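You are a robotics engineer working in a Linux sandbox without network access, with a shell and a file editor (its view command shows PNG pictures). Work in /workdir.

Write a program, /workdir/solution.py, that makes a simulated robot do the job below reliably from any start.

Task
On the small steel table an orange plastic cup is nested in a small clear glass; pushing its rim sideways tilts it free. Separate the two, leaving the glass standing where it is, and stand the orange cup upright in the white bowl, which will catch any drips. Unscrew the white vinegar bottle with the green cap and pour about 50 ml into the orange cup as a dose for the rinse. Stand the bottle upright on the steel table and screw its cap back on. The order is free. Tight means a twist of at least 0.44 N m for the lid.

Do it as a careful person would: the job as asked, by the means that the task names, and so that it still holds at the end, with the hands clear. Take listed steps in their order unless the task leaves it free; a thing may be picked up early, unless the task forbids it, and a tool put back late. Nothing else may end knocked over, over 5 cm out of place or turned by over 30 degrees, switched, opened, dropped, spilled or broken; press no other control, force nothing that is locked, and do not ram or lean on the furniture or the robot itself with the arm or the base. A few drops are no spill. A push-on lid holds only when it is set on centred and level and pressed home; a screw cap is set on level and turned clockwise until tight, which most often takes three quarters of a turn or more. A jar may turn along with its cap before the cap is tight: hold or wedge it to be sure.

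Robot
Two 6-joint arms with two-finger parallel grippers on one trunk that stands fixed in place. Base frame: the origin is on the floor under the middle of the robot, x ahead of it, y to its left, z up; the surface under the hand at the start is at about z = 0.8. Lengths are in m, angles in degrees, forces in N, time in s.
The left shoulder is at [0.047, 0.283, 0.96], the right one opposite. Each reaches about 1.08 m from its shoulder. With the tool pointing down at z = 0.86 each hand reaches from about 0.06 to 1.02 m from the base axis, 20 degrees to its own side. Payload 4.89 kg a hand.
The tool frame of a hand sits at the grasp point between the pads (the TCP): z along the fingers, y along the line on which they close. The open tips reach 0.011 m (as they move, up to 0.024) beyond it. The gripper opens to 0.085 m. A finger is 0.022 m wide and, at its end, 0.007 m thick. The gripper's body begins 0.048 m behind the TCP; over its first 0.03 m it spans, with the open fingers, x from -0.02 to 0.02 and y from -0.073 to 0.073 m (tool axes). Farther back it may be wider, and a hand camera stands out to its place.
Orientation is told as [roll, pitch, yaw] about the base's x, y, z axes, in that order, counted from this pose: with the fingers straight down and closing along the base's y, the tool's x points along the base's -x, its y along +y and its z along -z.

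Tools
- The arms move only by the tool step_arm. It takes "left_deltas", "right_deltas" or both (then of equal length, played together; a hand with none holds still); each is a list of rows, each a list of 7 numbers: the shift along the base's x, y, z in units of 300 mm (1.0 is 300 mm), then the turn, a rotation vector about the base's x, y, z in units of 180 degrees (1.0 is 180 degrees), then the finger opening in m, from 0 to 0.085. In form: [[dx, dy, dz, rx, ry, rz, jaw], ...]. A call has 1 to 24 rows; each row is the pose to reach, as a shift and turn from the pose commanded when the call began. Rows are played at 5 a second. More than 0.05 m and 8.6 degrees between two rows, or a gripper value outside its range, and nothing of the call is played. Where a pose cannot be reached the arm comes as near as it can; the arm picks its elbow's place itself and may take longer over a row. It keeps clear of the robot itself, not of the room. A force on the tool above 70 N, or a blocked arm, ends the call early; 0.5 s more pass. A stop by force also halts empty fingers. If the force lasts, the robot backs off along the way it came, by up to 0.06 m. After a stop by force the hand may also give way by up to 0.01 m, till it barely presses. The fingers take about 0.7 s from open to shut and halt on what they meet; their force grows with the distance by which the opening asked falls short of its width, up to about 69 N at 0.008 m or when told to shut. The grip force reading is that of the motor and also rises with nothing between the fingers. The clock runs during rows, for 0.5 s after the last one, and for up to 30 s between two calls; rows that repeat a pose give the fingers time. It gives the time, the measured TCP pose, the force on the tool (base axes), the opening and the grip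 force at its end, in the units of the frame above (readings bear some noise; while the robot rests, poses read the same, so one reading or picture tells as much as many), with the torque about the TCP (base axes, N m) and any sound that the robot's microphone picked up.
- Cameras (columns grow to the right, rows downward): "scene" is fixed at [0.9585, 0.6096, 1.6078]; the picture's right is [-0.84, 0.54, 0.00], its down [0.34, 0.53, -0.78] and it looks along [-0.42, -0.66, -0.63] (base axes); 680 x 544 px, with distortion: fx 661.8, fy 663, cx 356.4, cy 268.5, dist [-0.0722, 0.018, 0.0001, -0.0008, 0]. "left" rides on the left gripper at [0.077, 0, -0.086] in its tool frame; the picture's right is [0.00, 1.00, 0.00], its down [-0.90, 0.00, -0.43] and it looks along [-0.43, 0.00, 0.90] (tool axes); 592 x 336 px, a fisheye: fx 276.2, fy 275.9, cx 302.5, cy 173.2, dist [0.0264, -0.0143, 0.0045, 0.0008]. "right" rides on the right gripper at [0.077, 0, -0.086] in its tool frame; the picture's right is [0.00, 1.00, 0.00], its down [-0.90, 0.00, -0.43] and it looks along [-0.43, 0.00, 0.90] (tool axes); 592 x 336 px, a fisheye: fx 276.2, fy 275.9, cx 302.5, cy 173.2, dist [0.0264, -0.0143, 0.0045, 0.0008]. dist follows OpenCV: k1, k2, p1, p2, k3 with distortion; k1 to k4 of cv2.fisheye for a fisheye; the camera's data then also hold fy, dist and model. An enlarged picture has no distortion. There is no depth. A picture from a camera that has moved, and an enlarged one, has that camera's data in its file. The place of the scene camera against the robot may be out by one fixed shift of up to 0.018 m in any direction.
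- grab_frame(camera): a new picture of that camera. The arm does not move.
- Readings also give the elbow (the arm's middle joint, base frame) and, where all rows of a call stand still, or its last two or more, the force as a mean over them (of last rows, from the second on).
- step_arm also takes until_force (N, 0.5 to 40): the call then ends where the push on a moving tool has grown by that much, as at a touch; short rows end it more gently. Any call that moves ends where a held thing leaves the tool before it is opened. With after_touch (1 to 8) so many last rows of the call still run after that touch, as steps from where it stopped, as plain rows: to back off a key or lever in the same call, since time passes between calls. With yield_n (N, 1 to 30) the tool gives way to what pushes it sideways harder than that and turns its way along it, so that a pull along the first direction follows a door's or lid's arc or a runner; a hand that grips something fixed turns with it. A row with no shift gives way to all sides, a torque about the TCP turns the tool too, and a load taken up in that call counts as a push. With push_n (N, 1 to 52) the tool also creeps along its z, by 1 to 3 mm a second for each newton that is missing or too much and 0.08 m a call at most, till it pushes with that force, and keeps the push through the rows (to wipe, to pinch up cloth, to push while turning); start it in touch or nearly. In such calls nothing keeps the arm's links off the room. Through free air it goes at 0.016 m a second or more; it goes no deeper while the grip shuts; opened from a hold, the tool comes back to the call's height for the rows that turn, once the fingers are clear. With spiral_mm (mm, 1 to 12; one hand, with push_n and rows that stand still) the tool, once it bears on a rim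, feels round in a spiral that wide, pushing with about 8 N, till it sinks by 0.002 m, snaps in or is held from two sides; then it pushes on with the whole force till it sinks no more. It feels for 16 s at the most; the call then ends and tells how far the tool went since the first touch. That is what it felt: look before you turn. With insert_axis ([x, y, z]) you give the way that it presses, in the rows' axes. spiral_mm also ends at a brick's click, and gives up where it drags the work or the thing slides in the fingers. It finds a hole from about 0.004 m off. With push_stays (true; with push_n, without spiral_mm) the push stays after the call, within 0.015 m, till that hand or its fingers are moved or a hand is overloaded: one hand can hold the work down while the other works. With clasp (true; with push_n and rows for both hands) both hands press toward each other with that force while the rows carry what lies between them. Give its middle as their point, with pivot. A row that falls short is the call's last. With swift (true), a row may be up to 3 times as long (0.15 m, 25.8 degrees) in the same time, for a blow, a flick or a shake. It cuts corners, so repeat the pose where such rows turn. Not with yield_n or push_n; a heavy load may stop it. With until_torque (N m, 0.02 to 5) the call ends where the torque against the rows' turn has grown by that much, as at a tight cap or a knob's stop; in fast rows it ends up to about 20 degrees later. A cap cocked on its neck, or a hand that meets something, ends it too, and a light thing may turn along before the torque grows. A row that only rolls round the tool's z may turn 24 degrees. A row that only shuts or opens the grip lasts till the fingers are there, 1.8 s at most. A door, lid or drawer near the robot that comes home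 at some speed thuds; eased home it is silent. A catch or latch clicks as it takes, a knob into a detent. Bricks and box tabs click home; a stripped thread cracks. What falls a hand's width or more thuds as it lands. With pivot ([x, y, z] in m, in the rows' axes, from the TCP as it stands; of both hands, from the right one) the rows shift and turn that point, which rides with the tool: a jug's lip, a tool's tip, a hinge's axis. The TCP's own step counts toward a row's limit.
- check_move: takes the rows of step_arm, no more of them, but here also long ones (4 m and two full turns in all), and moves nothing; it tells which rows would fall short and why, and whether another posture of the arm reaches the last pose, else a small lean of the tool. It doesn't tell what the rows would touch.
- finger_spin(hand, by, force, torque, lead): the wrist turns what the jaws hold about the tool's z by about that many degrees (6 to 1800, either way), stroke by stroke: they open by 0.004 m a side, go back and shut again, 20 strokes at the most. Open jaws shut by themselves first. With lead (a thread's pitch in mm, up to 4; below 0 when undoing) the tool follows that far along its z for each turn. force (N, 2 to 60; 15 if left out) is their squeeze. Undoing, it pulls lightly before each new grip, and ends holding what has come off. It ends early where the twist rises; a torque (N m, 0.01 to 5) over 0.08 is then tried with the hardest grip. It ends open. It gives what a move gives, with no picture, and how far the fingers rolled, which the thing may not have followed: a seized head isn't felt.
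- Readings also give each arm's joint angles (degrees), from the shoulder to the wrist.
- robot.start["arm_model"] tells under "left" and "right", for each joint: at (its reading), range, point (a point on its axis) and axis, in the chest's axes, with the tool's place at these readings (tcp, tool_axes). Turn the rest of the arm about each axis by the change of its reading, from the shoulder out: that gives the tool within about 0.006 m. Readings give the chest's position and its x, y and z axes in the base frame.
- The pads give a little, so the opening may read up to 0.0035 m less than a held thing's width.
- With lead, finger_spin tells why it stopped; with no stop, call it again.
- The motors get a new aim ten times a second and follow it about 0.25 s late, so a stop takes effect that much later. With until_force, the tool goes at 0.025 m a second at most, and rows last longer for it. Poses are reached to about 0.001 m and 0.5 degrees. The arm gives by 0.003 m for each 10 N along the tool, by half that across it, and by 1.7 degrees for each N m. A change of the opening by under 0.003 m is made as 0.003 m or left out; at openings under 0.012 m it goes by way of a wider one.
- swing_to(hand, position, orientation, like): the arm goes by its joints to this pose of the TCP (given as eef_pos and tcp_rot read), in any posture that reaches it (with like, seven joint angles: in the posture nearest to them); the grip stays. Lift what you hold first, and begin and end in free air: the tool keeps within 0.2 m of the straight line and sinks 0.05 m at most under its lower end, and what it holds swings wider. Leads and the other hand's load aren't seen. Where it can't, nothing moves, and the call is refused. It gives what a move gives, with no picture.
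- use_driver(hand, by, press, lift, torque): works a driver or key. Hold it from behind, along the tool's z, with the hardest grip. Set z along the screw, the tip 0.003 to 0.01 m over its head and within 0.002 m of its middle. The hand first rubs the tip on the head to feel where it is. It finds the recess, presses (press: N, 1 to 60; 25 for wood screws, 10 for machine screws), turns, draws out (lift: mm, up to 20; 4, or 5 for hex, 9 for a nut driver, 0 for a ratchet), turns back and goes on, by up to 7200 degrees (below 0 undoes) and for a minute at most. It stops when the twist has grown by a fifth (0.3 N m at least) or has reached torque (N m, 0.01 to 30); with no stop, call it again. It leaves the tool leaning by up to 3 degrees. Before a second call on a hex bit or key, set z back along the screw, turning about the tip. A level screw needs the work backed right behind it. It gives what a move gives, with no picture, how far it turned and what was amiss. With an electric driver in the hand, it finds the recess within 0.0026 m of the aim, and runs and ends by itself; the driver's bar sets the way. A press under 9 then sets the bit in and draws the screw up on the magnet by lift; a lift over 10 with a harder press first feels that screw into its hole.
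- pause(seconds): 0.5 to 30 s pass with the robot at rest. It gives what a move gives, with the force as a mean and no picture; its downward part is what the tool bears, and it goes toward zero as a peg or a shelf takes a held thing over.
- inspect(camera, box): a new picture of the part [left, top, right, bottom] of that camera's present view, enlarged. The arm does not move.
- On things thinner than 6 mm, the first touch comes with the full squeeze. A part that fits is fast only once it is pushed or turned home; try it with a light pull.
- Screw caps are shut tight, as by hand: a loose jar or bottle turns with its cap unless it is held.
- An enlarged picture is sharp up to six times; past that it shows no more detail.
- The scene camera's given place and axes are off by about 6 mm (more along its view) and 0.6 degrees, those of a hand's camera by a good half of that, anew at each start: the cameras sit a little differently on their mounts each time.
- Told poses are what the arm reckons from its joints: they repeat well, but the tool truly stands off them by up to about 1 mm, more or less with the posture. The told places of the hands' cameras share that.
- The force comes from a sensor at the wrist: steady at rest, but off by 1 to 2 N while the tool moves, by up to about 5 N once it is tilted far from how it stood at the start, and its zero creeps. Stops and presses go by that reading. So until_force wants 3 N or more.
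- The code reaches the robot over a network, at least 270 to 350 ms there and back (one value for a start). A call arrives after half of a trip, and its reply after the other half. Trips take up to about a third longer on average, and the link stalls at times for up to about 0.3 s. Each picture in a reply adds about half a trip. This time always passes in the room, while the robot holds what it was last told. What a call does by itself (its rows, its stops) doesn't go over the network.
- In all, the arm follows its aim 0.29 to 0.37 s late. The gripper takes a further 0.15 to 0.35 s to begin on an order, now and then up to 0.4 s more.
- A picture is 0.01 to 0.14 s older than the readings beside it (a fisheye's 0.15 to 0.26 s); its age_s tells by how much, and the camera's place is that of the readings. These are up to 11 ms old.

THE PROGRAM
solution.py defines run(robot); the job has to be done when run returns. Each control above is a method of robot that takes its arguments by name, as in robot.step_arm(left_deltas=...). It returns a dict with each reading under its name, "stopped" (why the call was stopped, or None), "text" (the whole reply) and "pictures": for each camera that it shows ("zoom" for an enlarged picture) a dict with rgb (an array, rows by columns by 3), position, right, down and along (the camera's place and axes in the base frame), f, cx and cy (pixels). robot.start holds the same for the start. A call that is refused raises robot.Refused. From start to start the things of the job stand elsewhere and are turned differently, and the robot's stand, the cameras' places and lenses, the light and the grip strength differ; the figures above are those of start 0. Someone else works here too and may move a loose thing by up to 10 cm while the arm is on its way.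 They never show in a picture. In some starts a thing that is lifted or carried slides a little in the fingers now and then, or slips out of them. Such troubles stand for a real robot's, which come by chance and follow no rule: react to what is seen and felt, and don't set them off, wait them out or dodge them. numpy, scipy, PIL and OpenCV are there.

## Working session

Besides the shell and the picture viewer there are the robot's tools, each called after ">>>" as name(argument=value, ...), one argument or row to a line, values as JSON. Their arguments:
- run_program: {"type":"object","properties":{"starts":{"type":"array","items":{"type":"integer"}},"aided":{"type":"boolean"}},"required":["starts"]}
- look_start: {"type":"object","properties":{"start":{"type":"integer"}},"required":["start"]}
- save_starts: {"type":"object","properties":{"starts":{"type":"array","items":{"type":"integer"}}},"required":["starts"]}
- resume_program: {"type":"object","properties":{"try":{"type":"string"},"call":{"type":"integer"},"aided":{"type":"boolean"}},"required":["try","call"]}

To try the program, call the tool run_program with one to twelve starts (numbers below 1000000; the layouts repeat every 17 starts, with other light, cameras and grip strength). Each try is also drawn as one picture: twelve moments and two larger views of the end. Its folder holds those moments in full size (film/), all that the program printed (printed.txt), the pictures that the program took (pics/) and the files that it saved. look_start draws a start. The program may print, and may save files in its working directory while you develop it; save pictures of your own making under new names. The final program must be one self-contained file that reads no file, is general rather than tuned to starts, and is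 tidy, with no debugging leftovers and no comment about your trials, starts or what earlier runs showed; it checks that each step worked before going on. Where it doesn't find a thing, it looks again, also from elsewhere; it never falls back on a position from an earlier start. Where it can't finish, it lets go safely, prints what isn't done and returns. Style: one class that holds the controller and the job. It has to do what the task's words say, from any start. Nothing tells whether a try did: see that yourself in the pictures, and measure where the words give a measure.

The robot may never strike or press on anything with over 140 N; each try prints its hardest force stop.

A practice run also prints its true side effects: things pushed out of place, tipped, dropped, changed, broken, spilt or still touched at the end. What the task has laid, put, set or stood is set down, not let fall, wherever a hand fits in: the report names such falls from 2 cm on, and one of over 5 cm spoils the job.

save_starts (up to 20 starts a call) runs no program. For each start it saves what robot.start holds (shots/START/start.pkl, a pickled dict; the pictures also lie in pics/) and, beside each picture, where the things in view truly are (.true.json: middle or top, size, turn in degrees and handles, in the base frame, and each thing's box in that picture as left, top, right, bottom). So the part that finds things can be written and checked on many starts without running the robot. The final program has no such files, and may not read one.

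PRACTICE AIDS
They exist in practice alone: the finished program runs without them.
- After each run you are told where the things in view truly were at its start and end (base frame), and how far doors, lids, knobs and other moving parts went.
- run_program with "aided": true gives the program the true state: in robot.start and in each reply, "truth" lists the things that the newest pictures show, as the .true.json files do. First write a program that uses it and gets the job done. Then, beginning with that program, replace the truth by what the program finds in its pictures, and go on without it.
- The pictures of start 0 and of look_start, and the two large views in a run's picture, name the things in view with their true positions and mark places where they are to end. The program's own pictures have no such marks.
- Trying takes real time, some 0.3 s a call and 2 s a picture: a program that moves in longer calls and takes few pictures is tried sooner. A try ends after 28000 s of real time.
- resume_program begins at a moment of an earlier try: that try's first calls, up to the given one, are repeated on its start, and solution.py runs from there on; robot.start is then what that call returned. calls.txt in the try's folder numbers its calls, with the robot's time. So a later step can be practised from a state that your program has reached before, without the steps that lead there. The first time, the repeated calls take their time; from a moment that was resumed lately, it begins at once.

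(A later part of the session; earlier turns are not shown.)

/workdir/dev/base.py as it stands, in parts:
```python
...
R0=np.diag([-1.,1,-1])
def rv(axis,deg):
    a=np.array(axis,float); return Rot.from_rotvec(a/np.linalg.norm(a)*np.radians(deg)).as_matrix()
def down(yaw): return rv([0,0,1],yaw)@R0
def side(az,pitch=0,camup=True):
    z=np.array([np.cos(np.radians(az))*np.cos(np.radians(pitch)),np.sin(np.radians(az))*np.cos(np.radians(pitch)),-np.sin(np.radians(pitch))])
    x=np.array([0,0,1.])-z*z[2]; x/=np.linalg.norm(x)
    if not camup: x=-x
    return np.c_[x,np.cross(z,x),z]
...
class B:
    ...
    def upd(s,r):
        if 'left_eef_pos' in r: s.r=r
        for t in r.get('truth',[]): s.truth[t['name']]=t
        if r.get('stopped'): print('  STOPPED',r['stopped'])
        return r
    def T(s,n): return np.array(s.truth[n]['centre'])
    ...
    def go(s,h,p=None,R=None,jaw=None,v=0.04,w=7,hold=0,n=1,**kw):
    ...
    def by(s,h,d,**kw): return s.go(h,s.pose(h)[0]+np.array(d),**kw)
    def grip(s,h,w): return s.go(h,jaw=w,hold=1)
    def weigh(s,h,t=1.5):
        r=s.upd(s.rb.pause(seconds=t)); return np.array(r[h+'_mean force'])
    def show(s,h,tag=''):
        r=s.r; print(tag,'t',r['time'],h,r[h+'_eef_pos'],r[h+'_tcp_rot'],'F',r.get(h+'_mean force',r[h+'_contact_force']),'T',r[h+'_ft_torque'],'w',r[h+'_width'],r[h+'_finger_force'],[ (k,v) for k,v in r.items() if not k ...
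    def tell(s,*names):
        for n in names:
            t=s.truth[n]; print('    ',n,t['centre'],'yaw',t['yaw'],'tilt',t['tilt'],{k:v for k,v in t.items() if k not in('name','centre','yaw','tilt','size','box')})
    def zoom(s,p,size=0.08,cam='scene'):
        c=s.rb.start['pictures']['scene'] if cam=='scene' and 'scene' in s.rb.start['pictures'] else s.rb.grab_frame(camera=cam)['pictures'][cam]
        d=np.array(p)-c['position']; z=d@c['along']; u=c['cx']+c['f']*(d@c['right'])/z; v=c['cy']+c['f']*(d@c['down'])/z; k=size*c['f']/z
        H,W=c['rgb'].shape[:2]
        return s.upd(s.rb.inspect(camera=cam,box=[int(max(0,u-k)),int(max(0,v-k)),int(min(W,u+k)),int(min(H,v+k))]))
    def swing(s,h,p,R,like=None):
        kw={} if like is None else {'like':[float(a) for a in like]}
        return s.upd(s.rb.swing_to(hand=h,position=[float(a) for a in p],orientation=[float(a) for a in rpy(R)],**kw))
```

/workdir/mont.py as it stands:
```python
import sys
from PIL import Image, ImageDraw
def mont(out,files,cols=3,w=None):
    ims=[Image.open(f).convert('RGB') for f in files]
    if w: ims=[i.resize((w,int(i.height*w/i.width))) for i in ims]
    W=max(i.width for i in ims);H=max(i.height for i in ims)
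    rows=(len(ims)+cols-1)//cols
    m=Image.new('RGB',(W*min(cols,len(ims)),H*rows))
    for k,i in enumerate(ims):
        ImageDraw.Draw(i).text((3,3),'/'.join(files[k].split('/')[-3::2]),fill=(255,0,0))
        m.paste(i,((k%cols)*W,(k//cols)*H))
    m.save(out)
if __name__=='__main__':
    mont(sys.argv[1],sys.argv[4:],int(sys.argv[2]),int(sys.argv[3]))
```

>>> run_program(
  starts=[0],
  aided=true,
)

```text
start 0: the program ran to its end; ended at 54 s after 33 calls; force stops 0; side effects: dosing cup is still touched; picture: runs/003_start0/film.png
truly, at the start (base frame, m): dosing cup middle [0.74, 0.16, 0.843], turned 90.0 degrees; breakfast bowl middle [0.426, 0.132, 0.827], turned -150.0 degrees; cleaning vinegar bottle middle [0.593, 0.033, 0.904], turned 105.0 degrees; ware table top [0.6, 0.03, 0.8], turned 90.0 degrees; lid middle [0.593, 0.033, 1.0], turned 105.0 degrees; stud press lever middle [0.599, -0.38, 1.089], turned to -0.0 degrees (shut 0.0, open 19.0); press ram middle [0.64, -0.38, 0.991], slid to -0.0 (shut 0.0, open 0.042); small glass middle [0.74, 0.16, 0.825], turned 90.0 degrees; apron strap middle [0.498, -0.375, 0.862], its own corners [[0.536, -0.509, 0.861], [0.544, -0.249, 0.861], [0.473, -0.243, 0.861], [0.464, -0.501, 0.862]], 100% lying open
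truly, at the end (base frame, m): dosing cup middle [0.739, 0.163, 0.845], turned 90.0 degrees; breakfast bowl middle [0.426, 0.132, 0.827], turned -150.0 degrees; cleaning vinegar bottle middle [0.593, 0.033, 0.904], turned 105.0 degrees; small glass middle [0.74, 0.161, 0.825], turned 90.0 degrees; breakfast cup middle [0.86, 0.095, 0.838], turned 90.0 degrees; lid middle [0.593, 0.033, 1.0], turned 105.0 degrees; stud press lever middle [0.599, -0.38, 1.089], turned to -0.0 degrees (shut 0.0, open 19.0); press ram middle [0.64, -0.38, 0.991], slid to -0.0 (shut 0.0, open 0.042); apron strap middle [0.498, -0.375, 0.862], its own corners [[0.536, -0.509, 0.861], [0.544, -0.249, 0.861], [0.473, -0.243, 0.861], [0.464, -0.501, 0.862]], 100% lying open
truly, parts that move: stud press lever turns from 0 (shut) to 19 (open) degrees: -0 at the start, -0 to -0 on the way, -0 at the end; press ram slides from 0 (shut) to 42 (open) mm: -0 at the start, -0 to -0 on the way, -0 at the end
around t 17.1 left [0.7398, 0.1602, 0.8759] [0.1, -0.2, -0.3] F [-1.13, -0.37, 0.71] T [0.05, -0.16, 0.01] w 0.0851 0.0 []
grip 0.066 t 20.6 left [0.7398, 0.1599, 0.8749] [0.1, -0.2, -0.3] F [-0.84, -0.34, 0.3] T [0.08, -0.11, 0.0] w 0.0665 0.0 []
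grip 0.062 t 23.6 left [0.7399, 0.1599, 0.8752] [0.1, -0.2, -0.3] F [-0.97, -0.43, 0.38] T [0.1, -0.13, 0.0] w 0.0633 2.7 []
grip 0.059 t 26.6 left [0.74, 0.1601, 0.8756] [0.2, -0.2, -0.3] F [-0.73, -0.59, 1.6] T [0.11, -0.13, 0.01] w 0.0621 14.5 []
grip 0.056 t 29.5 left [0.7399, 0.1601, 0.8759] [0.2, -0.2, -0.3] F [-0.77, -0.53, 1.14] T [0.12, -0.11, 0.01] w 0.0607 25.6 []
     dosing cup [0.74, 0.16, 0.843] yaw 90.0 tilt 0 {'foot_top_z': [0.808, 0.878]}
     small glass [0.74, 0.16, 0.825] yaw 90.0 tilt 0 {'foot_top_z': [0.8, 0.85]}
lift t 34.0 left [0.7397, 0.1603, 0.883] [0.2, -0.2, -0.3] F [-0.88, -0.54, -0.43] T [0.1, -0.11, 0.02] w 0.0607 25.6 []
     dosing cup [0.74, 0.16, 0.85] yaw 90.0 tilt 0 {'foot_top_z': [0.815, 0.886]}
     small glass [0.74, 0.16, 0.825] yaw 90.0 tilt 0 {'foot_top_z': [0.8, 0.85]}
down t 38.4 left [0.7402, 0.1603, 0.8759] [0.2, -0.2, -0.3] F [-0.6, 0.08, 1.16] T [-0.01, -0.06, 0.03] w 0.0607 26.4 []
tilt 1 t 40.0 left [0.7397, 0.1618, 0.8761] [-1.4, -0.3, -0.3] F [-0.4, 0.11, 4.62] T [0.12, -0.16, 0.02] w 0.0612 26.2 []
tilt 2 t 41.8 left [0.7406, 0.1649, 0.8771] [-3.9, -0.2, -0.1] F [-2.35, 0.05, 8.55] T [0.31, -0.11, 0.05] w 0.0612 27.3 []
tilt 3 t 43.5 left [0.7403, 0.1658, 0.8767] [-5.9, -0.3, -0.1] F [-0.04, 0.75, 12.03] T [0.26, -0.18, 0.02] w 0.0612 27.0 []
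tilt 4 t 45.2 left [0.7405, 0.1678, 0.8765] [-8.1, -0.4, -0.7] F [-1.7, -2.91, 13.51] T [0.08, -0.1, 0.06] w 0.0607 26.2 []
tilt 5 t 46.9 left [0.7405, 0.1693, 0.8762] [-9.7, -0.4, -0.2] F [-1.73, -4.66, 16.76] T [0.09, -0.13, 0.04] w 0.0612 27.4 []
     dosing cup [0.74, 0.166, 0.845] yaw 90.0 tilt 7 {'foot_top_z': [0.806, 0.884]}
     small glass [0.74, 0.162, 0.826] yaw 90.0 tilt 2 {'foot_top_z': [0.8, 0.852]}
back t 49.7 left [0.7402, 0.1614, 0.8737] [-0.5, 0.0, -0.1] F [-1.37, 0.37, 13.15] T [-0.24, -0.15, 0.01] w 0.0612 26.7 []
lift t 53.5 left [0.7393, 0.1621, 0.8751] [0.0, 0.3, -0.1] F [-0.47, 0.41, -0.2] T [-0.03, -0.08, 0.02] w 0.0607 25.4 []
     dosing cup [0.739, 0.163, 0.845] yaw 90.0 tilt 2 {'foot_top_z': [0.808, 0.881]}
     small glass [0.74, 0.161, 0.825] yaw 90.0 tilt 0 {'foot_top_z': [0.8, 0.85]}
```

```bash
cd /workdir; python3 mont.py m.png 4 500 runs/003_start0/pics/*zoom.png; cat runs/003_start0/calls.txt | head -20
```

```text
1 3.1 s step_arm
2 6.6 s step_arm
3 6.9 s inspect
4 10.6 s step_arm
5 10.9 s inspect
6 13.0 s step_arm
7 14.7 s step_arm
8 17.1 s pause
9 17.4 s inspect
10 19.3 s step_arm
11 20.6 s pause
12 22.3 s step_arm
13 23.6 s pause
14 25.3 s step_arm
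15 26.6 s pause
16 28.1 s step_arm
17 29.5 s pause
18 29.8 s inspect
19 31.5 s step_arm
20 34.0 s pause
```

View /workdir/m.png

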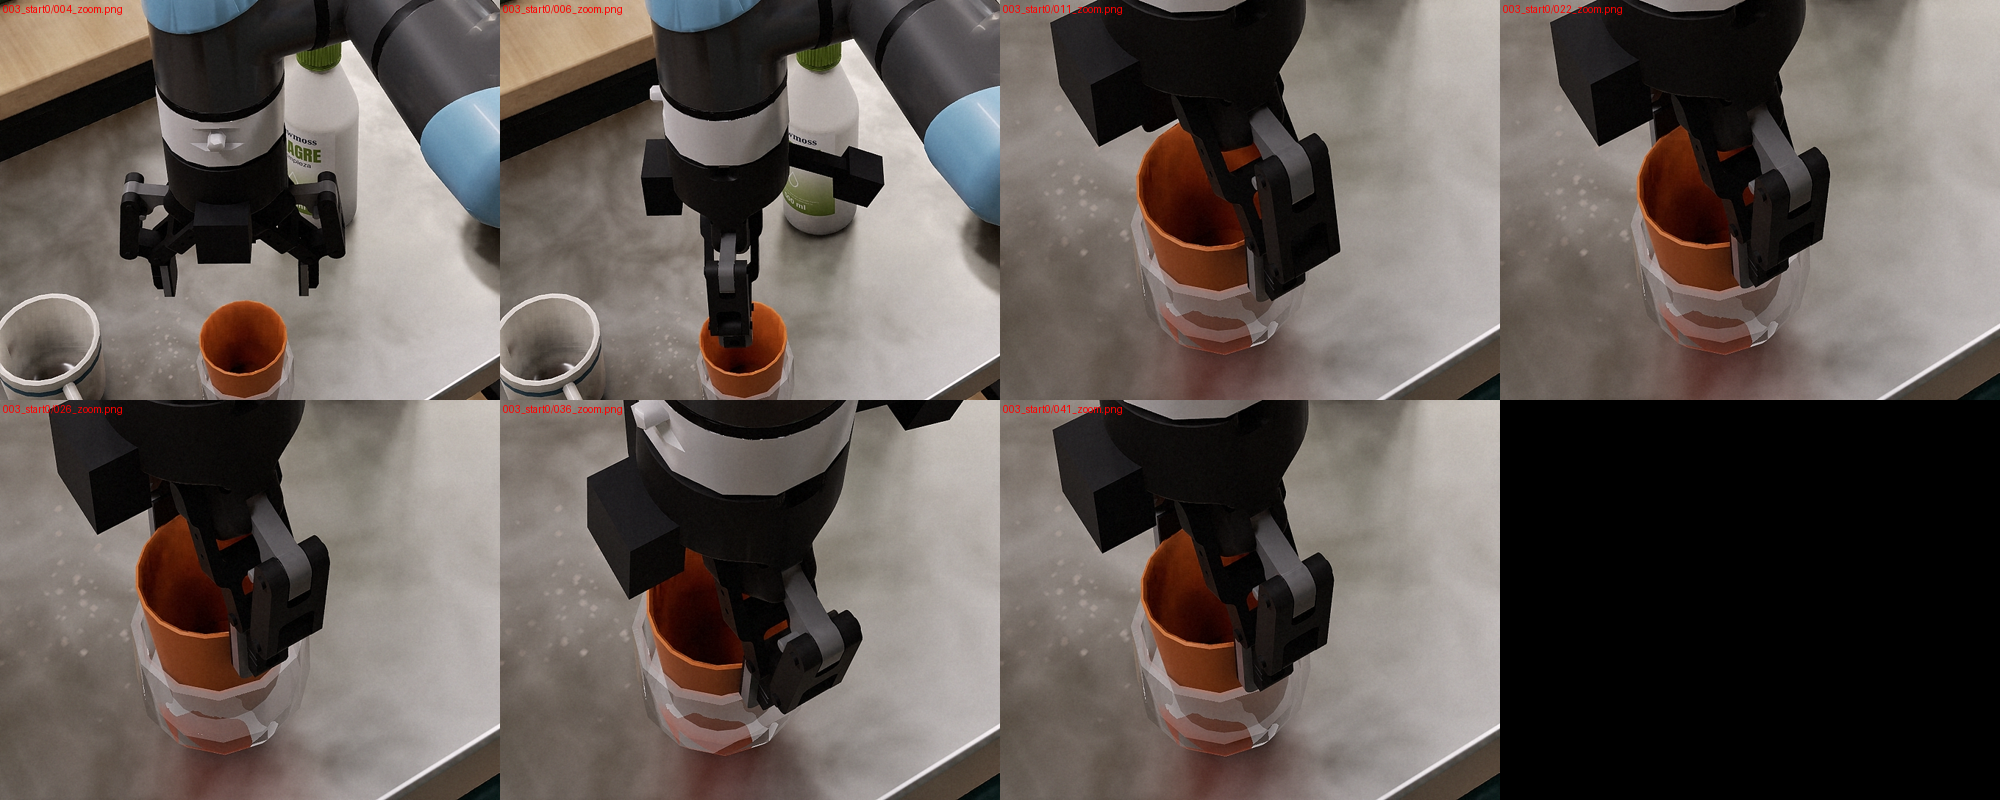

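```bash
cd /workdir; cat >> dev/base.py <<'E'
MIR=np.diag([1.,-1,1]); Z=np.array([0,0,1.])
def ik(h,p,R,sign):
    p=np.array(p,float)
    if h=='left': p=MIR@p; R=MIR@R@MIR
    tz=R[:,2]; v=p-0.242*tz-[0.06,-0.42,0.96]
    r=np.hypot(v[0],v[1])
    if r<0.14: return None
    psi=np.arctan2(v[1],v[0])-np.arcsin(0.134/r)
    u=np.array([np.cos(psi),np.sin(psi),0]); n=np.cross(Z,u)
    q6=sign*np.arccos(np.clip(tz@n,-1,1)); d=np.cross(tz,n)/np.sin(q6)
    w=v-0.1*d; a,bb=w@u,w[2]; c=(a*a+bb*bb-0.425**2-0.392**2)/(2*0.425*0.392)
    if abs(c)>1: return None
    q4=np.arccos(c); q2=np.arctan2(a,bb)-np.arctan2(0.392*np.sin(q4),0.425+0.392*c)
    q5=(np.degrees(q2+q4-np.arctan2(d@u,d[2]))+90+76)%360-76
    q7=np.arctan2(np.cross(-d,R[:,0])@tz,-d@R[:,0])
    return np.array([*np.degrees([psi,q2,0,q4]),q5,*np.degrees([q6,q7])])
E
cat > dev/t.py <<'E'
exec(open('dev/base.py').read())
print(ik('left',[0.5057, 0.2428, 1.1444],R0,1),ik('right',[0.4437, -0.1664, 1.2463],R0,1))
for az in(-30,-45,-60,-75,-110):
  for pitch in (0,10):
    print(az,pitch,ik('left',[0.593,0.033,0.915],side(az,pitch),1),ik('left',[0.593,0.033,0.915],side(az,pitch),-1))
E
python3 dev/t.py
cat > dev/prof.py <<'E'
exec(open('dev/base.py').read())
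import json
c=json.load(open('runs/002_start0/pics/002_zoom.json')); im=cv2.imread('runs/002_start0/pics/002_zoom.png')
def pr(P):
    d=P-np.array(c['position']); z=d@np.array(c['along']); return np.c_[c['cx']+c['f']*(d@np.array(c['right']))/z,c['cy']+c['f']*(d@np.array(c['down']))/z]
t=np.linspace(0,2*np.pi,60)
top=pr(np.array([[0.593,0.033,1.011]]))[0]; off=np.array([338,58])-top; print(off)
im=cv2.resize(im,None,fx=2,fy=2,interpolation=cv2.INTER_CUBIC)
for z,r in[(1.011,0.018),(0.989,0.018),(0.984,0.016),(0.94,0.033),(0.93,0.033),(0.80,0.033)]:
    q=(pr(np.c_[0.593+r*np.cos(t),0.033+r*np.sin(t),z+0*t])+off)*2
    for x in q: cv2.circle(im,(int(x[0]),int(x[1])),1,(0,0,255),-1)
cv2.imwrite('m.png',im[:,400:1000])
E
python3 dev/prof.py
```

```text
[ 5.4584 -4.2447  0.     93.8697 89.625  90.      5.4584] [16.5234 -5.0895  0.     79.5564 74.4669 90.     16.5234]
-30 0 [ 20.7732  54.9689   0.     117.8899 262.8588  80.7732 180.    ] [ 20.7732  25.5023   0.     121.4528  56.9551 -80.7732   0.    ]
-30 10 [ 20.8575  47.9363   0.     122.1537 249.9639  80.9976 178.3992] [ 20.8575  22.488    0.     116.8185  39.1805 -80.9976  -1.6008]
-45 0 [ 12.2761  55.0226   0.     117.462  262.4846  57.2761 180.    ] [ 12.2761  25.7409   0.     121.0096  56.7505 -57.2761   0.    ]
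-45 10 [ 12.5587  47.8444   0.     122.203  248.2462  58.1103 173.7014] [ 12.5587  23.0993   0.     115.9388  37.2369 -58.1103  -6.2986]
-60 0 [  5.9176  55.7196   0.     112.9637 258.6833  35.9176 180.    ] [  5.9176  28.219    0.     116.3703  54.5892 -35.9176   0.    ]
-60 10 [  6.3137  48.1407   0.     119.1684 240.7283  37.4819 166.7062] [  6.3137  26.8528   0.     110.0651  30.3372 -37.4819 -13.2938]
-75 0 [  2.3296  57.4281   0.     105.0451 252.4732  17.3296 180.    ] [  2.3296  32.4718   0.     108.2764  50.7481 -17.3296   0.    ]
-75 10 [  2.7504  47.7687   0.     115.3937 223.1188  20.2941 151.5218] [  2.7504  34.5321   0.      98.3059  12.7944 -20.2941 -28.4782]
-110 0 [ 2.3695 46.6886  0.     80.4254 37.114  17.6305  0.    ] [  2.3695  66.3397   0.      77.2702 233.6099 -17.6305 180.    ]
-110 10 [ 2.6927 38.8793  0.     90.3294 69.864  19.9117 29.1296] [   2.6927   65.1909    0.       67.8065  253.6527  -19.9117 -150.8704]
[-43.0481  -5.0218]
```

View /workdir/m.png

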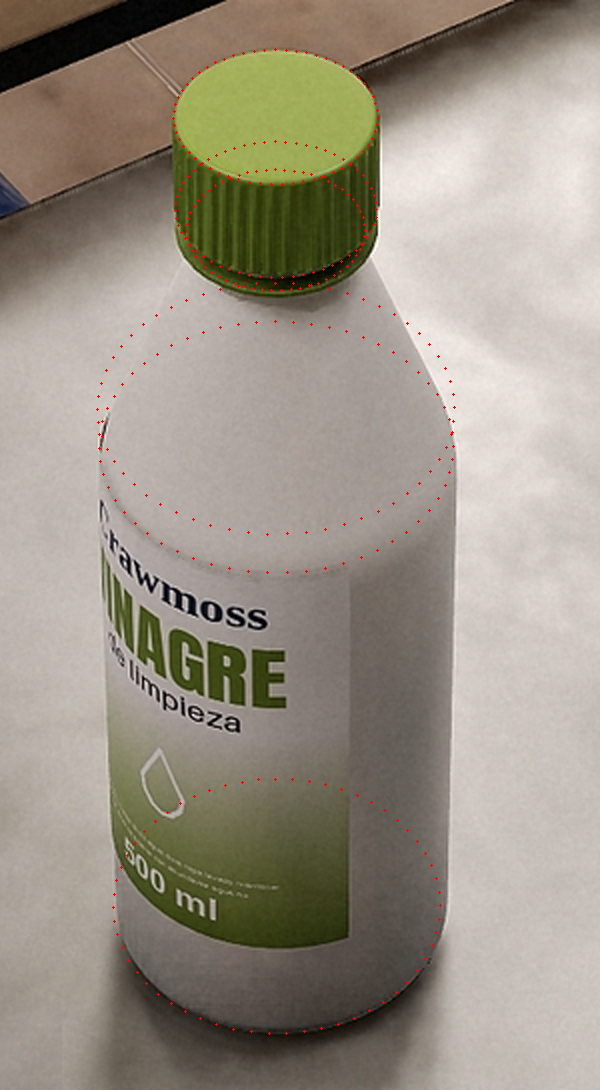

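```bash
cd /workdir; cat > dev/e2.py <<'E'
def run(robot):
    b=B(robot); h='left'; CUP='dosing cup'; GL='small glass'; BO='cleaning vinegar bottle'; LID='lid'
    c=b.T(CUP); w=b.T('breakfast bowl'); o=b.T(BO)
    b.go(h,[c[0],c[1],1.1],down(0))
    b.go(h,[c[0],c[1],0.92],down(0))
    b.go(h,[c[0],c[1],0.875],v=0.02,hold=2); b.weigh(h); b.show(h,'around')
    b.grip(h,0.057); b.weigh(h); b.show(h,'grip')
    for i in range(4):
        b.by(h,[0,0,0.003],v=0.004,hold=3); b.show(h,'lift')
    b.by(h,[0,0,0.06],v=0.01); b.weigh(h); b.show(h,'lift'); b.zoom(c+[0,0,0.02]); b.tell(CUP,GL)
    b.go(h,[c[0],c[1],1.09]); b.go(h,[w[0],w[1],1.09]); b.go(h,[w[0],w[1],0.89],hold=2); b.weigh(h); b.show(h,'over bowl')
    b.go(h,[w[0],w[1],0.86],v=0.002,until_force=3); b.show(h,'touch'); b.weigh(h); b.show(h,'touch')
    b.grip(h,0.08); b.by(h,[0,0,0.22]); b.zoom(w+[0,0,0.02]); b.tell(CUP,GL,'breakfast bowl')
    robot.grab_frame(camera='left')
    R=side(-55,5); g=np.array([o[0],o[1],0.91]); pre=g-R[:,2]*0.08
    q=ik(h,pre+[0,0,0.15],R,-1); print(q)
    b.swing(h,pre+[0,0,0.15],R,q); b.show(h,'swung'); print(b.r['left_joint angles'])
    b.go(h,pre,R,jaw=0.085,hold=2); robot.grab_frame(camera='left'); b.go(h,g,R,v=0.02,hold=2); b.weigh(h); b.show(h,'at bottle'); robot.grab_frame(camera='left')
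    for x in(0.066,0.063,0.06,0.055):
        b.grip(h,x); b.weigh(h,0.5); b.show(h,f'grip {x}')
    b.zoom(o,0.16); b.tell(BO,LID)
    h='right'
    b.go(h,[o[0],o[1],1.12],down(0),jaw=0.06,hold=2); robot.grab_frame(camera='right'); b.show(h)
    b.go(h,[o[0],o[1],1.006],down(0),v=0.02,hold=2); robot.grab_frame(camera='right'); b.weigh(h); b.show(h,'at cap'); b.zoom(o+[0,0,0.08],0.12)
    r=b.upd(robot.finger_spin(hand='right',by=-720,force=30,lead=-3,torque=1.5)); print(r['text']); b.zoom(o+[0,0,0.08],0.12); b.tell(BO,LID)
E
cat dev/base.py dev/e2.py > solution.py
```

```text
(no output)
```

>>> run_program(
  starts=[0],
  aided=true,
)

```text
start 0: the program ran to its end; ended at 102 s after 46 calls; force stops 0; side effects: open vinegar is still touched; open vinegar/cap is still touched; picture: runs/004_start0/film.png
truly, at the start (base frame, m): dosing cup middle [0.74, 0.16, 0.843], turned 90.0 degrees; breakfast bowl middle [0.426, 0.132, 0.827], turned -150.0 degrees; cleaning vinegar bottle middle [0.593, 0.033, 0.904], turned 105.0 degrees; ware table top [0.6, 0.03, 0.8], turned 90.0 degrees; lid middle [0.593, 0.033, 1.0], turned 105.0 degrees; stud press lever middle [0.599, -0.38, 1.089], turned to -0.0 degrees (shut 0.0, open 19.0); press ram middle [0.64, -0.38, 0.991], slid to -0.0 (shut 0.0, open 0.042); small glass middle [0.74, 0.16, 0.825], turned 90.0 degrees; apron strap middle [0.498, -0.375, 0.862], its own corners [[0.536, -0.509, 0.861], [0.544, -0.249, 0.861], [0.473, -0.243, 0.861], [0.464, -0.501, 0.862]], 100% lying open
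truly, at the end (base frame, m): dosing cup middle [0.426, 0.132, 0.839], turned 90.0 degrees; breakfast bowl middle [0.426, 0.132, 0.827], turned -150.0 degrees; cleaning vinegar bottle middle [0.593, 0.033, 0.904], turned 108.0 degrees; ware table top [0.6, 0.03, 0.8], turned 90.0 degrees; lid middle [0.593, 0.034, 1.009], turned 105.0 degrees; small glass middle [0.74, 0.16, 0.825], turned 90.0 degrees; breakfast cup middle [0.86, 0.095, 0.838], turned 90.0 degrees; press ram middle [0.64, -0.38, 0.991], slid to -0.0 (shut 0.0, open 0.042); apron strap middle [0.498, -0.375, 0.862], its own corners [[0.536, -0.509, 0.861], [0.544, -0.249, 0.861], [0.473, -0.243, 0.861], [0.464, -0.501, 0.862]], 100% lying open; stud press lever middle [0.599, -0.38, 1.089], turned to -0.0 degrees (shut 0.0, open 19.0); softener bottle middle [0.89, -0.27, 0.989], turned -100.0 degrees; lid middle [0.89, -0.27, 1.11], turned -100.0 degrees
truly, parts that move: stud press lever turns from 0 (shut) to 19 (open) degrees: -0 at the start, -0 to -0 on the way, -0 at the end; press ram slides from 0 (shut) to 42 (open) mm: -0 at the start, -0 to -0 on the way, -0 at the end
26, 0.132, 0.839] yaw 90.0 tilt 0 {'foot_top_z': [0.804, 0.874]}
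     small glass [0.74, 0.16, 0.825] yaw 90.0 tilt 0 {'foot_top_z': [0.8, 0.85]}
     breakfast bowl [0.426, 0.132, 0.827] yaw -150.0 tilt 0 {'foot_top_z': [0.8, 0.853]}
[ -1.6111   3.0368   0.     117.2301  21.2337 -33.7183  -7.5328]
swung t 48.0 left [0.5467, 0.0981, 1.067] [2.0, 85.2, 126.9] F [-6.0, 3.8, 1.4] T [0.12, 0.06, 0.4] w 0.08 0.2 []
[-1.6, 3.0, 0.0, 117.5, 21.8, -33.6, -7.0]
at bottle t 55.3 left [0.5933, 0.0324, 0.91] [-1.6, 84.9, 123.6] F [-7.02, 4.18, 1.73] T [0.15, 0.07, 0.48] w 0.0851 0.1 []
grip 0.066 t 58.8 left [0.5933, 0.0324, 0.91] [-1.6, 84.9, 123.1] F [-6.08, 4.31, 1.59] T [0.14, 0.08, 0.38] w 0.066 0.0 []
grip 0.063 t 61.4 left [0.5933, 0.0324, 0.91] [-1.8, 84.9, 122.9] F [-6.04, 4.16, 1.64] T [0.13, 0.06, 0.35] w 0.0644 6.2 []
grip 0.06 t 64.5 left [0.5933, 0.0325, 0.91] [-1.7, 84.9, 122.9] F [-6.24, 4.41, 1.5] T [0.12, 0.06, 0.36] w 0.0644 31.9 []
grip 0.055 t 67.4 left [0.5932, 0.0325, 0.91] [-1.7, 84.9, 122.9] F [-6.2, 4.51, 1.52] T [0.14, 0.07, 0.37] w 0.0644 66.1 []
     cleaning vinegar bottle [0.593, 0.033, 0.904] yaw 105.0 tilt 0 {'foot_top_z': [0.8, 1.008]}
     lid [0.593, 0.033, 1.0] yaw 105.0 tilt 0 {'foot_top_z': [0.989, 1.011]}
 t 70.5 right [0.5928, 0.0326, 1.12] [0.0, 0.1, 0.0] F [-0.57, 0.11, -0.28] T [0.09, -0.09, 0.02] w 0.0605 0.1 []
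at cap t 76.3 right [0.5931, 0.0329, 1.006] [0.0, 0.1, 0.0] F [-1.08, -0.26, -0.43] T [-0.01, -0.16, 0.03] w 0.0605 0.0 []
  STOPPED it has come off its thread and is still held
time: 101.6
left_eef_pos: [0.5934, 0.0322, 0.91]
left_tcp_rot: [-0.5, 85.0, 124.3]
left_contact_force: [-5.8, 3.6, 0.7]
left_ft_torque: [-0.01, 0.02, 0.39]
left_width: 0.0637
left_finger_force: 62.1
left_joint angles: [7.8, 26.6, 0.0, 115.6, 44.8, -42.9, -5.4]
left_elbow: [0.2479, 0.387, 1.34]
right_eef_pos: [0.5924, 0.0337, 1.0144]
right_tcp_rot: [-0.1, 0.0, -180.0]
right_contact_force: [-0.5, 0.0, -0.4]
right_ft_torque: [0.0, -0.08, 0.0]
right_width: 0.0347
right_finger_force: 68.8
right_joint angles: [29.3, 28.4, 0.0, 73.1, 101.5, 89.9, -150.7]
right_elbow: [0.233, -0.3149, 1.3339]
chest position: [0.0, -0.0, 0.9599]
chest axes: [[1.0, 0.0, 0.0], [0.0, 1.0, 0.0], [0.0, 0.0, 1.0]]
fingers rolled: -360.0
strokes: 3
stopped: it has come off its thread and is still held
     cleaning vinegar bottle [0.593, 0.033, 0.904] yaw 108.0 tilt 0 {'foot_top_z': [0.8, 1.008]}
     lid [0.89, -0.27, 1.11] yaw -100.0 tilt 0 {'foot_top_z': [1.099, 1.121]}
```

```bash
cd /workdir; head -18 runs/004_start0/printed.txt; ls runs/004_start0/pics/*.png | tr '\n' ' '; python3 mont.py m.png 4 500 $(ls runs/004_start0/pics/*.png | grep -v 000_); tail -4 runs/004_start0/calls.txt
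```

```text
around t 8.4 left [0.7399, 0.1602, 0.8753] [0.0, -0.1, 0.0] F [-0.79, 0.4, 0.57] T [-0.01, -0.14, 0.01] w 0.0851 0.0 []
grip t 13.2 left [0.7399, 0.1603, 0.8761] [0.0, -0.1, 0.0] F [-1.02, 0.11, 2.66] T [0.0, -0.14, 0.01] w 0.0616 19.9 []
lift t 14.9 left [0.7399, 0.1602, 0.8781] [0.0, -0.1, 0.0] F [-0.6, 0.56, -0.09] T [-0.05, -0.09, 0.01] w 0.0612 20.2 []
lift t 16.6 left [0.74, 0.1602, 0.8808] [0.0, -0.1, 0.0] F [-1.09, 0.13, -0.6] T [-0.01, -0.15, 0.01] w 0.0612 20.0 []
lift t 18.3 left [0.7399, 0.1603, 0.8839] [0.0, -0.1, 0.0] F [-0.96, 0.62, -0.66] T [-0.08, -0.13, 0.01] w 0.0612 20.0 []
lift t 20.0 left [0.7399, 0.1604, 0.887] [0.0, -0.1, 0.0] F [-0.81, -0.06, -0.31] T [0.05, -0.14, 0.0] w 0.0612 19.9 []
lift t 24.6 left [0.74, 0.1603, 0.9475] [0.0, -0.1, 0.0] F [-0.92, -0.17, -0.7] T [0.06, -0.16, 0.0] w 0.0612 20.4 []
     dosing cup [0.74, 0.16, 0.915] yaw 90.0 tilt 0 {'foot_top_z': [0.879, 0.95]}
     small glass [0.74, 0.16, 0.825] yaw 90.0 tilt 0 {'foot_top_z': [0.8, 0.85]}
over bowl t 34.3 left [0.4256, 0.1325, 0.89] [0.0, -0.1, 0.0] F [-0.78, 0.0, -0.18] T [0.02, -0.11, 0.03] w 0.0612 19.9 []
  STOPPED stopped in row 12 (left hand): the force on the tool changed by as much as was asked; the commanded pose now lies on the row's line, as far along as the tool got
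touch t 37.4 left [0.4262, 0.1321, 0.872] [0.0, -0.1, 0.0] F [-0.5, -1.1, 1.0] T [0.14, -0.11, 0.03] w 0.0616 20.3 [('stopped in row 12 (left hand)', "the force on the tool changed by as much as was asked; the commanded pose now lies on the row's line, as far along as the tool got")]
touch t 39.7 left [0.4262, 0.1321, 0.872] [0.0, -0.1, 0.0] F [-0.83, -0.73, 0.56] T [0.14, -0.12, 0.03] w 0.0616 21.0 []
     dosing cup [0.426, 0.132, 0.839] yaw 90.0 tilt 0 {'foot_top_z': [0.804, 0.874]}
     small glass [0.74, 0.16, 0.825] yaw 90.0 tilt 0 {'foot_top_z': [0.8, 0.85]}
     breakfast bowl [0.426, 0.132, 0.827] yaw -150.0 tilt 0 {'foot_top_z': [0.8, 0.853]}
[ -1.6111   3.0368   0.     117.2301  21.2337 -33.7183  -7.5328]
swung t 48.0 left [0.5467, 0.0981, 1.067] [2.0, 85.2, 126.9] F [-6.0, 3.8, 1.4] T [0.12, 0.06, 0.4] w 0.08 0.2 []
runs/004_start0/pics/000_left.png runs/004_start0/pics/000_right.png runs/004_start0/pics/000_scene.png runs/004_start0/pics/017_zoom.png runs/004_start0/pics/029_zoom.png runs/004_start0/pics/030_left.png runs/004_start0/pics/034_left.png runs/004_start0/pics/038_left.png runs/004_start0/pics/049_zoom.png runs/004_start0/pics/051_right.png runs/004_start0/pics/054_right.png runs/004_start0/pics/056_zoom.png runs/004_start0/pics/059_zoom.png 43 76.3 s pause
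44 76.7 s inspect
45 101.6 s finger_spin
46 102.0 s inspect
```

View /workdir/m.png

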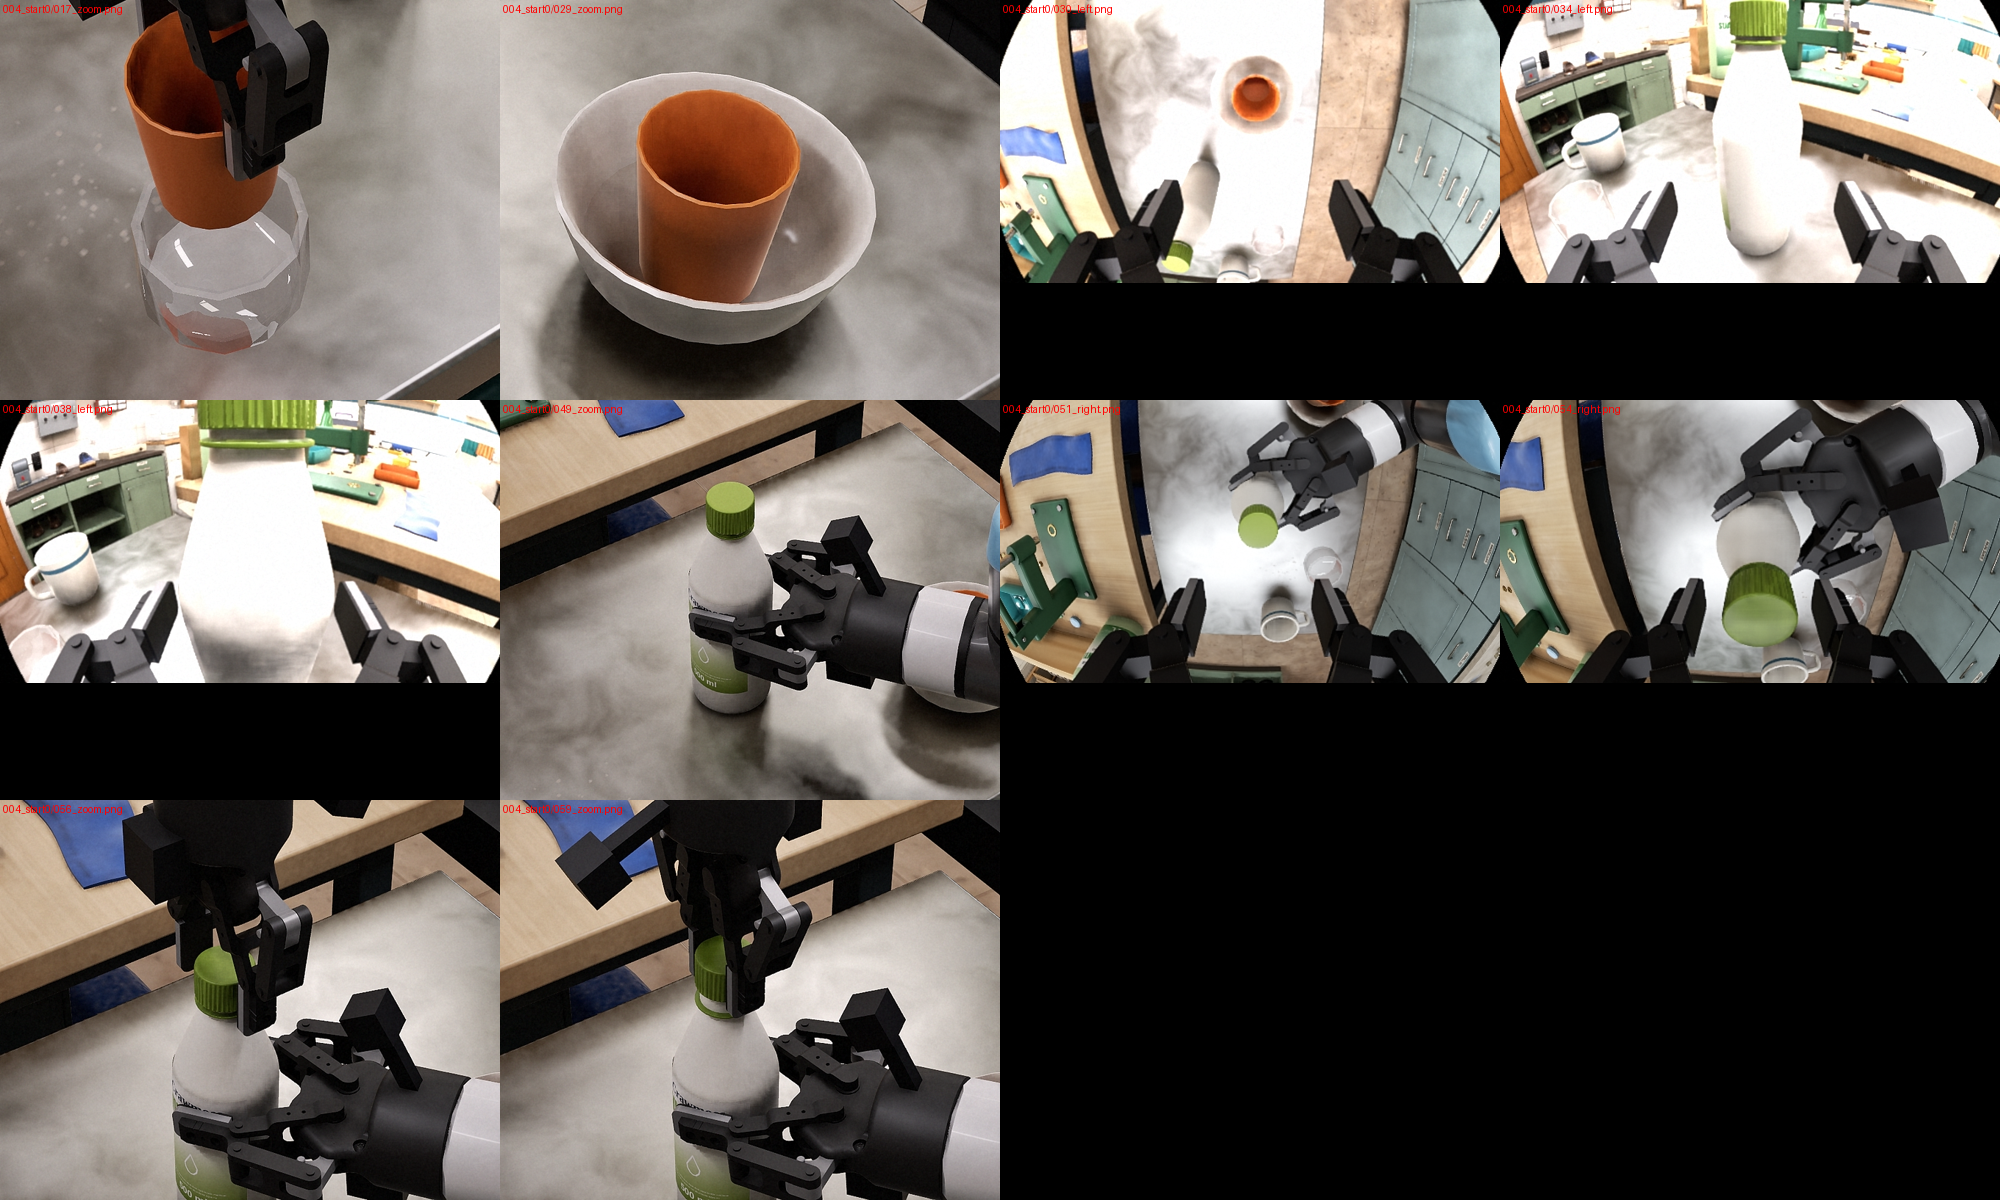

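```bash
cd /workdir; cat >> dev/base.py <<'E'
def pourpose(lip,alpha,theta,az,pitch,gz=0.11):
    e=np.array([np.cos(np.radians(alpha)),np.sin(np.radians(alpha)),0]); Rt=rv(np.cross(Z,e),theta)
    return lip+Rt@(-0.0125*e-(0.208-gz)*Z), Rt@side(az,pitch)
E
cat > dev/e3.py <<'E'
def run(robot):
    b=B(robot); CUP='dosing cup'; BO='cleaning vinegar bottle'
    o=np.array([0.593,0.033,0.904]); w=np.array([0.426,0.132,0.874])
    h='right'
    b.by(h,[0,0,0.03],v=0.005,hold=2); b.weigh(h); b.show(h,'cap up'); b.upd(robot.grab_frame(camera='right')); b.upd(robot.inspect(camera='right',box=[220,150,380,310]))
    robot.inspect(camera='scene',box=[320,260,370,330]); robot.grab_frame(camera='left')
    b.by(h,[0,0,0.1]); b.go(h,[0.45,-0.15,1.15],down(-90))
    h='left'
    for i in range(3):
        b.by(h,[0,0,0.003],hold=2); b.weigh(h); b.show(h,'lift')
    b.by(h,[0,0,0.09],v=0.015,hold=2); b.weigh(h); b.show(h,'lift');b.weigh(h); b.show(h,'lift')
    lip=w+[0,0,0.045]+0.008*np.array([0.57,0.82,0])
    p,R=pourpose(lip+[0.03,0.04,0.17],-125,0,-35,5); b.go(h,p,R,v=0.02,w=4); b.weigh(h); b.show(h,'pre')
    p,R=pourpose(lip+[0,0,0.06],-125,45,-35,5); b.go(h,p,R,v=0.02,w=4); b.weigh(h); b.show(h,'45')
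    for th in(55,60,64,68,72,75,78,81):
        p,R=pourpose(lip+[0,0,max(0,(72-th)*0.002)],-125,th,-35,5); b.go(h,p,R,v=0.01,w=2); b.weigh(h,1); b.show(h,f'{th}'); f1=b.r['left_mean force'][2]; b.weigh(h,1); b.show(h,f'{th}')
        if th>=64: robot.inspect(camera='scene',box=[400,290,540,420]); 
        if b.r['left_mean force'][2]-f1>0.08: break
    robot.grab_frame(camera='left')
    for t2 in(th-4,th-8,60,55):
        p,R=pourpose(lip+[0,0,max(0,(72-t2)*0.002)],-125,t2,-35,5); b.go(h,p,R,v=0.01,w=2); b.weigh(h,1); b.show(h,f'{t2}'); b.weigh(h,1); b.show(h,f'{t2}')
    b.upd(robot.inspect(camera='scene',box=[430,320,520,410])); b.tell(CUP,BO)
E
cat dev/base.py dev/e3.py > solution.py
```

```text
(no output)
```

>>> resume_program(
  try="004_start0",
  call=45,
  aided=true,
)

```text
start 0: the program ran to its end; ended at 208 s after 65 calls; force stops 0; side effects: open vinegar tipped; open vinegar is still touched; open vinegar/cap is still touched; picture: runs/005_start0/film.png
truly, at the start (base frame, m): dosing cup middle [0.74, 0.16, 0.843], turned 90.0 degrees; breakfast bowl middle [0.426, 0.132, 0.827], turned -150.0 degrees; cleaning vinegar bottle middle [0.593, 0.033, 0.904], turned 105.0 degrees; ware table top [0.6, 0.03, 0.8], turned 90.0 degrees; lid middle [0.593, 0.033, 1.0], turned 105.0 degrees; stud press lever middle [0.599, -0.38, 1.089], turned to -0.0 degrees (shut 0.0, open 19.0); press ram middle [0.64, -0.38, 0.991], slid to -0.0 (shut 0.0, open 0.042); small glass middle [0.74, 0.16, 0.825], turned 90.0 degrees; apron strap middle [0.498, -0.375, 0.862], its own corners [[0.536, -0.509, 0.861], [0.544, -0.249, 0.861], [0.473, -0.243, 0.861], [0.464, -0.501, 0.862]], 100% lying open
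truly, at the end (base frame, m): dosing cup middle [0.426, 0.132, 0.839], turned 90.0 degrees; breakfast bowl middle [0.426, 0.132, 0.827], turned -150.0 degrees; cleaning vinegar bottle middle [0.484, 0.217, 0.902], turned 135.0 degrees; ware table top [0.6, 0.03, 0.8], turned 90.0 degrees; lid middle [0.556, -0.012, 1.14], turned 127.0 degrees; small glass middle [0.74, 0.16, 0.825], turned 90.0 degrees; stud press lever middle [0.599, -0.38, 1.089], turned to -0.0 degrees (shut 0.0, open 19.0); breakfast cup middle [0.86, 0.095, 0.838], turned 90.0 degrees; press ram middle [0.64, -0.38, 0.991], slid to -0.0 (shut 0.0, open 0.042); lid middle [0.89, -0.27, 1.11], turned -100.0 degrees
truly, parts that move: stud press lever turns from 0 (shut) to 19 (open) degrees: -0 at the start, -0 to -0 on the way, -0 at the end; press ram slides from 0 (shut) to 42 (open) mm: -0 at the start, -0 to -0 on the way, -0 at the end

64 t 157.8 left [0.4843, 0.2148, 0.9031] [-87.3, 25.8, 60.6] F [-5.98, 3.55, -0.81] T [-0.01, 0.26, -0.01] w 0.0633 60.6 []
68 t 161.3 left [0.4858, 0.2168, 0.9014] [-88.0, 21.9, 60.4] F [-6.46, 3.01, -1.79] T [-0.04, 0.17, 0.11] w 0.0633 61.2 []
68 t 163.2 left [0.4858, 0.2168, 0.9014] [-88.0, 21.9, 60.4] F [-6.48, 3.02, -1.8] T [-0.06, 0.14, 0.08] w 0.0633 61.8 []
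72 t 166.8 left [0.4855, 0.2184, 0.9014] [-88.1, 18.0, 60.3] F [-5.93, 3.59, -1.87] T [-0.07, 0.14, -0.02] w 0.0633 61.0 []
72 t 168.6 left [0.4855, 0.2184, 0.9014] [-88.1, 18.0, 60.3] F [-5.94, 3.58, -1.86] T [-0.06, 0.14, -0.02] w 0.0633 61.3 []
75 t 172.2 left [0.487, 0.2179, 0.9049] [-88.9, 14.7, 60.1] F [-5.8, 3.51, -1.15] T [0.0, 0.27, -0.07] w 0.0633 61.0 []
75 t 174.0 left [0.487, 0.2179, 0.9049] [-88.9, 14.7, 60.1] F [-5.82, 3.52, -1.14] T [0.01, 0.27, -0.03] w 0.0633 61.2 []
78 t 177.7 left [0.487, 0.22, 0.9112] [-89.0, 12.0, 60.1] F [-6.09, 3.9, -1.01] T [0.04, 0.25, -0.02] w 0.0633 60.6 []
78 t 179.6 left [0.487, 0.22, 0.9112] [-89.0, 12.0, 60.1] F [-6.06, 3.89, -1.06] T [0.03, 0.25, -0.04] w 0.0633 60.9 []
81 t 183.2 left [0.4881, 0.2195, 0.9155] [-89.1, 9.2, 60.1] F [-5.72, 3.14, -1.53] T [0.01, 0.23, -0.01] w 0.0633 61.6 []
81 t 185.0 left [0.4881, 0.2195, 0.9155] [-89.1, 9.2, 60.1] F [-5.71, 3.12, -1.51] T [0.0, 0.22, 0.02] w 0.0633 60.8 []
77 t 189.1 left [0.4864, 0.219, 0.9096] [-88.9, 12.6, 60.1] F [-5.88, 3.07, 0.0] T [0.11, 0.42, 0.06] w 0.0633 61.3 []
77 t 190.9 left [0.4864, 0.219, 0.9096] [-88.9, 12.6, 60.1] F [-5.89, 3.04, 0.0] T [0.09, 0.37, 0.04] w 0.0633 60.9 []
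73 t 194.2 left [0.4858, 0.2183, 0.9024] [-88.6, 17.0, 60.2] F [-6.44, 4.12, -0.54] T [0.05, 0.33, -0.06] w 0.0633 60.8 []
73 t 196.1 left [0.4858, 0.2184, 0.9024] [-88.6, 17.0, 60.2] F [-6.43, 4.09, -0.56] T [0.04, 0.31, -0.04] w 0.0633 60.8 []
60 t 200.2 left [0.483, 0.2131, 0.9047] [-86.9, 29.9, 60.9] F [-5.65, 3.96, -1.08] T [-0.01, 0.27, -0.09] w 0.0633 60.4 []
60 t 202.0 left [0.483, 0.2131, 0.9047] [-86.9, 29.9, 60.9] F [-5.64, 3.94, -1.1] T [-0.02, 0.25, -0.09] w 0.0633 60.8 []
55 t 205.4 left [0.4813, 0.2101, 0.907] [-86.6, 34.8, 61.1] F [-5.62, 3.91, -1.5] T [-0.03, 0.17, -0.08] w 0.0633 60.8 []
55 t 207.2 left [0.4813, 0.2101, 0.907] [-86.6, 34.8, 61.1] F [-5.63, 3.93, -1.49] T [-0.04, 0.18, -0.12] w 0.0633 60.6 []
     dosing cup [0.426, 0.132, 0.839] yaw 90.0 tilt 0 {'foot_top_z': [0.804, 0.874]}
     cleaning vinegar bottle [0.484, 0.217, 0.902] yaw 135.0 tilt 55 {'foot_top_z': [0.809, 0.994]}
```

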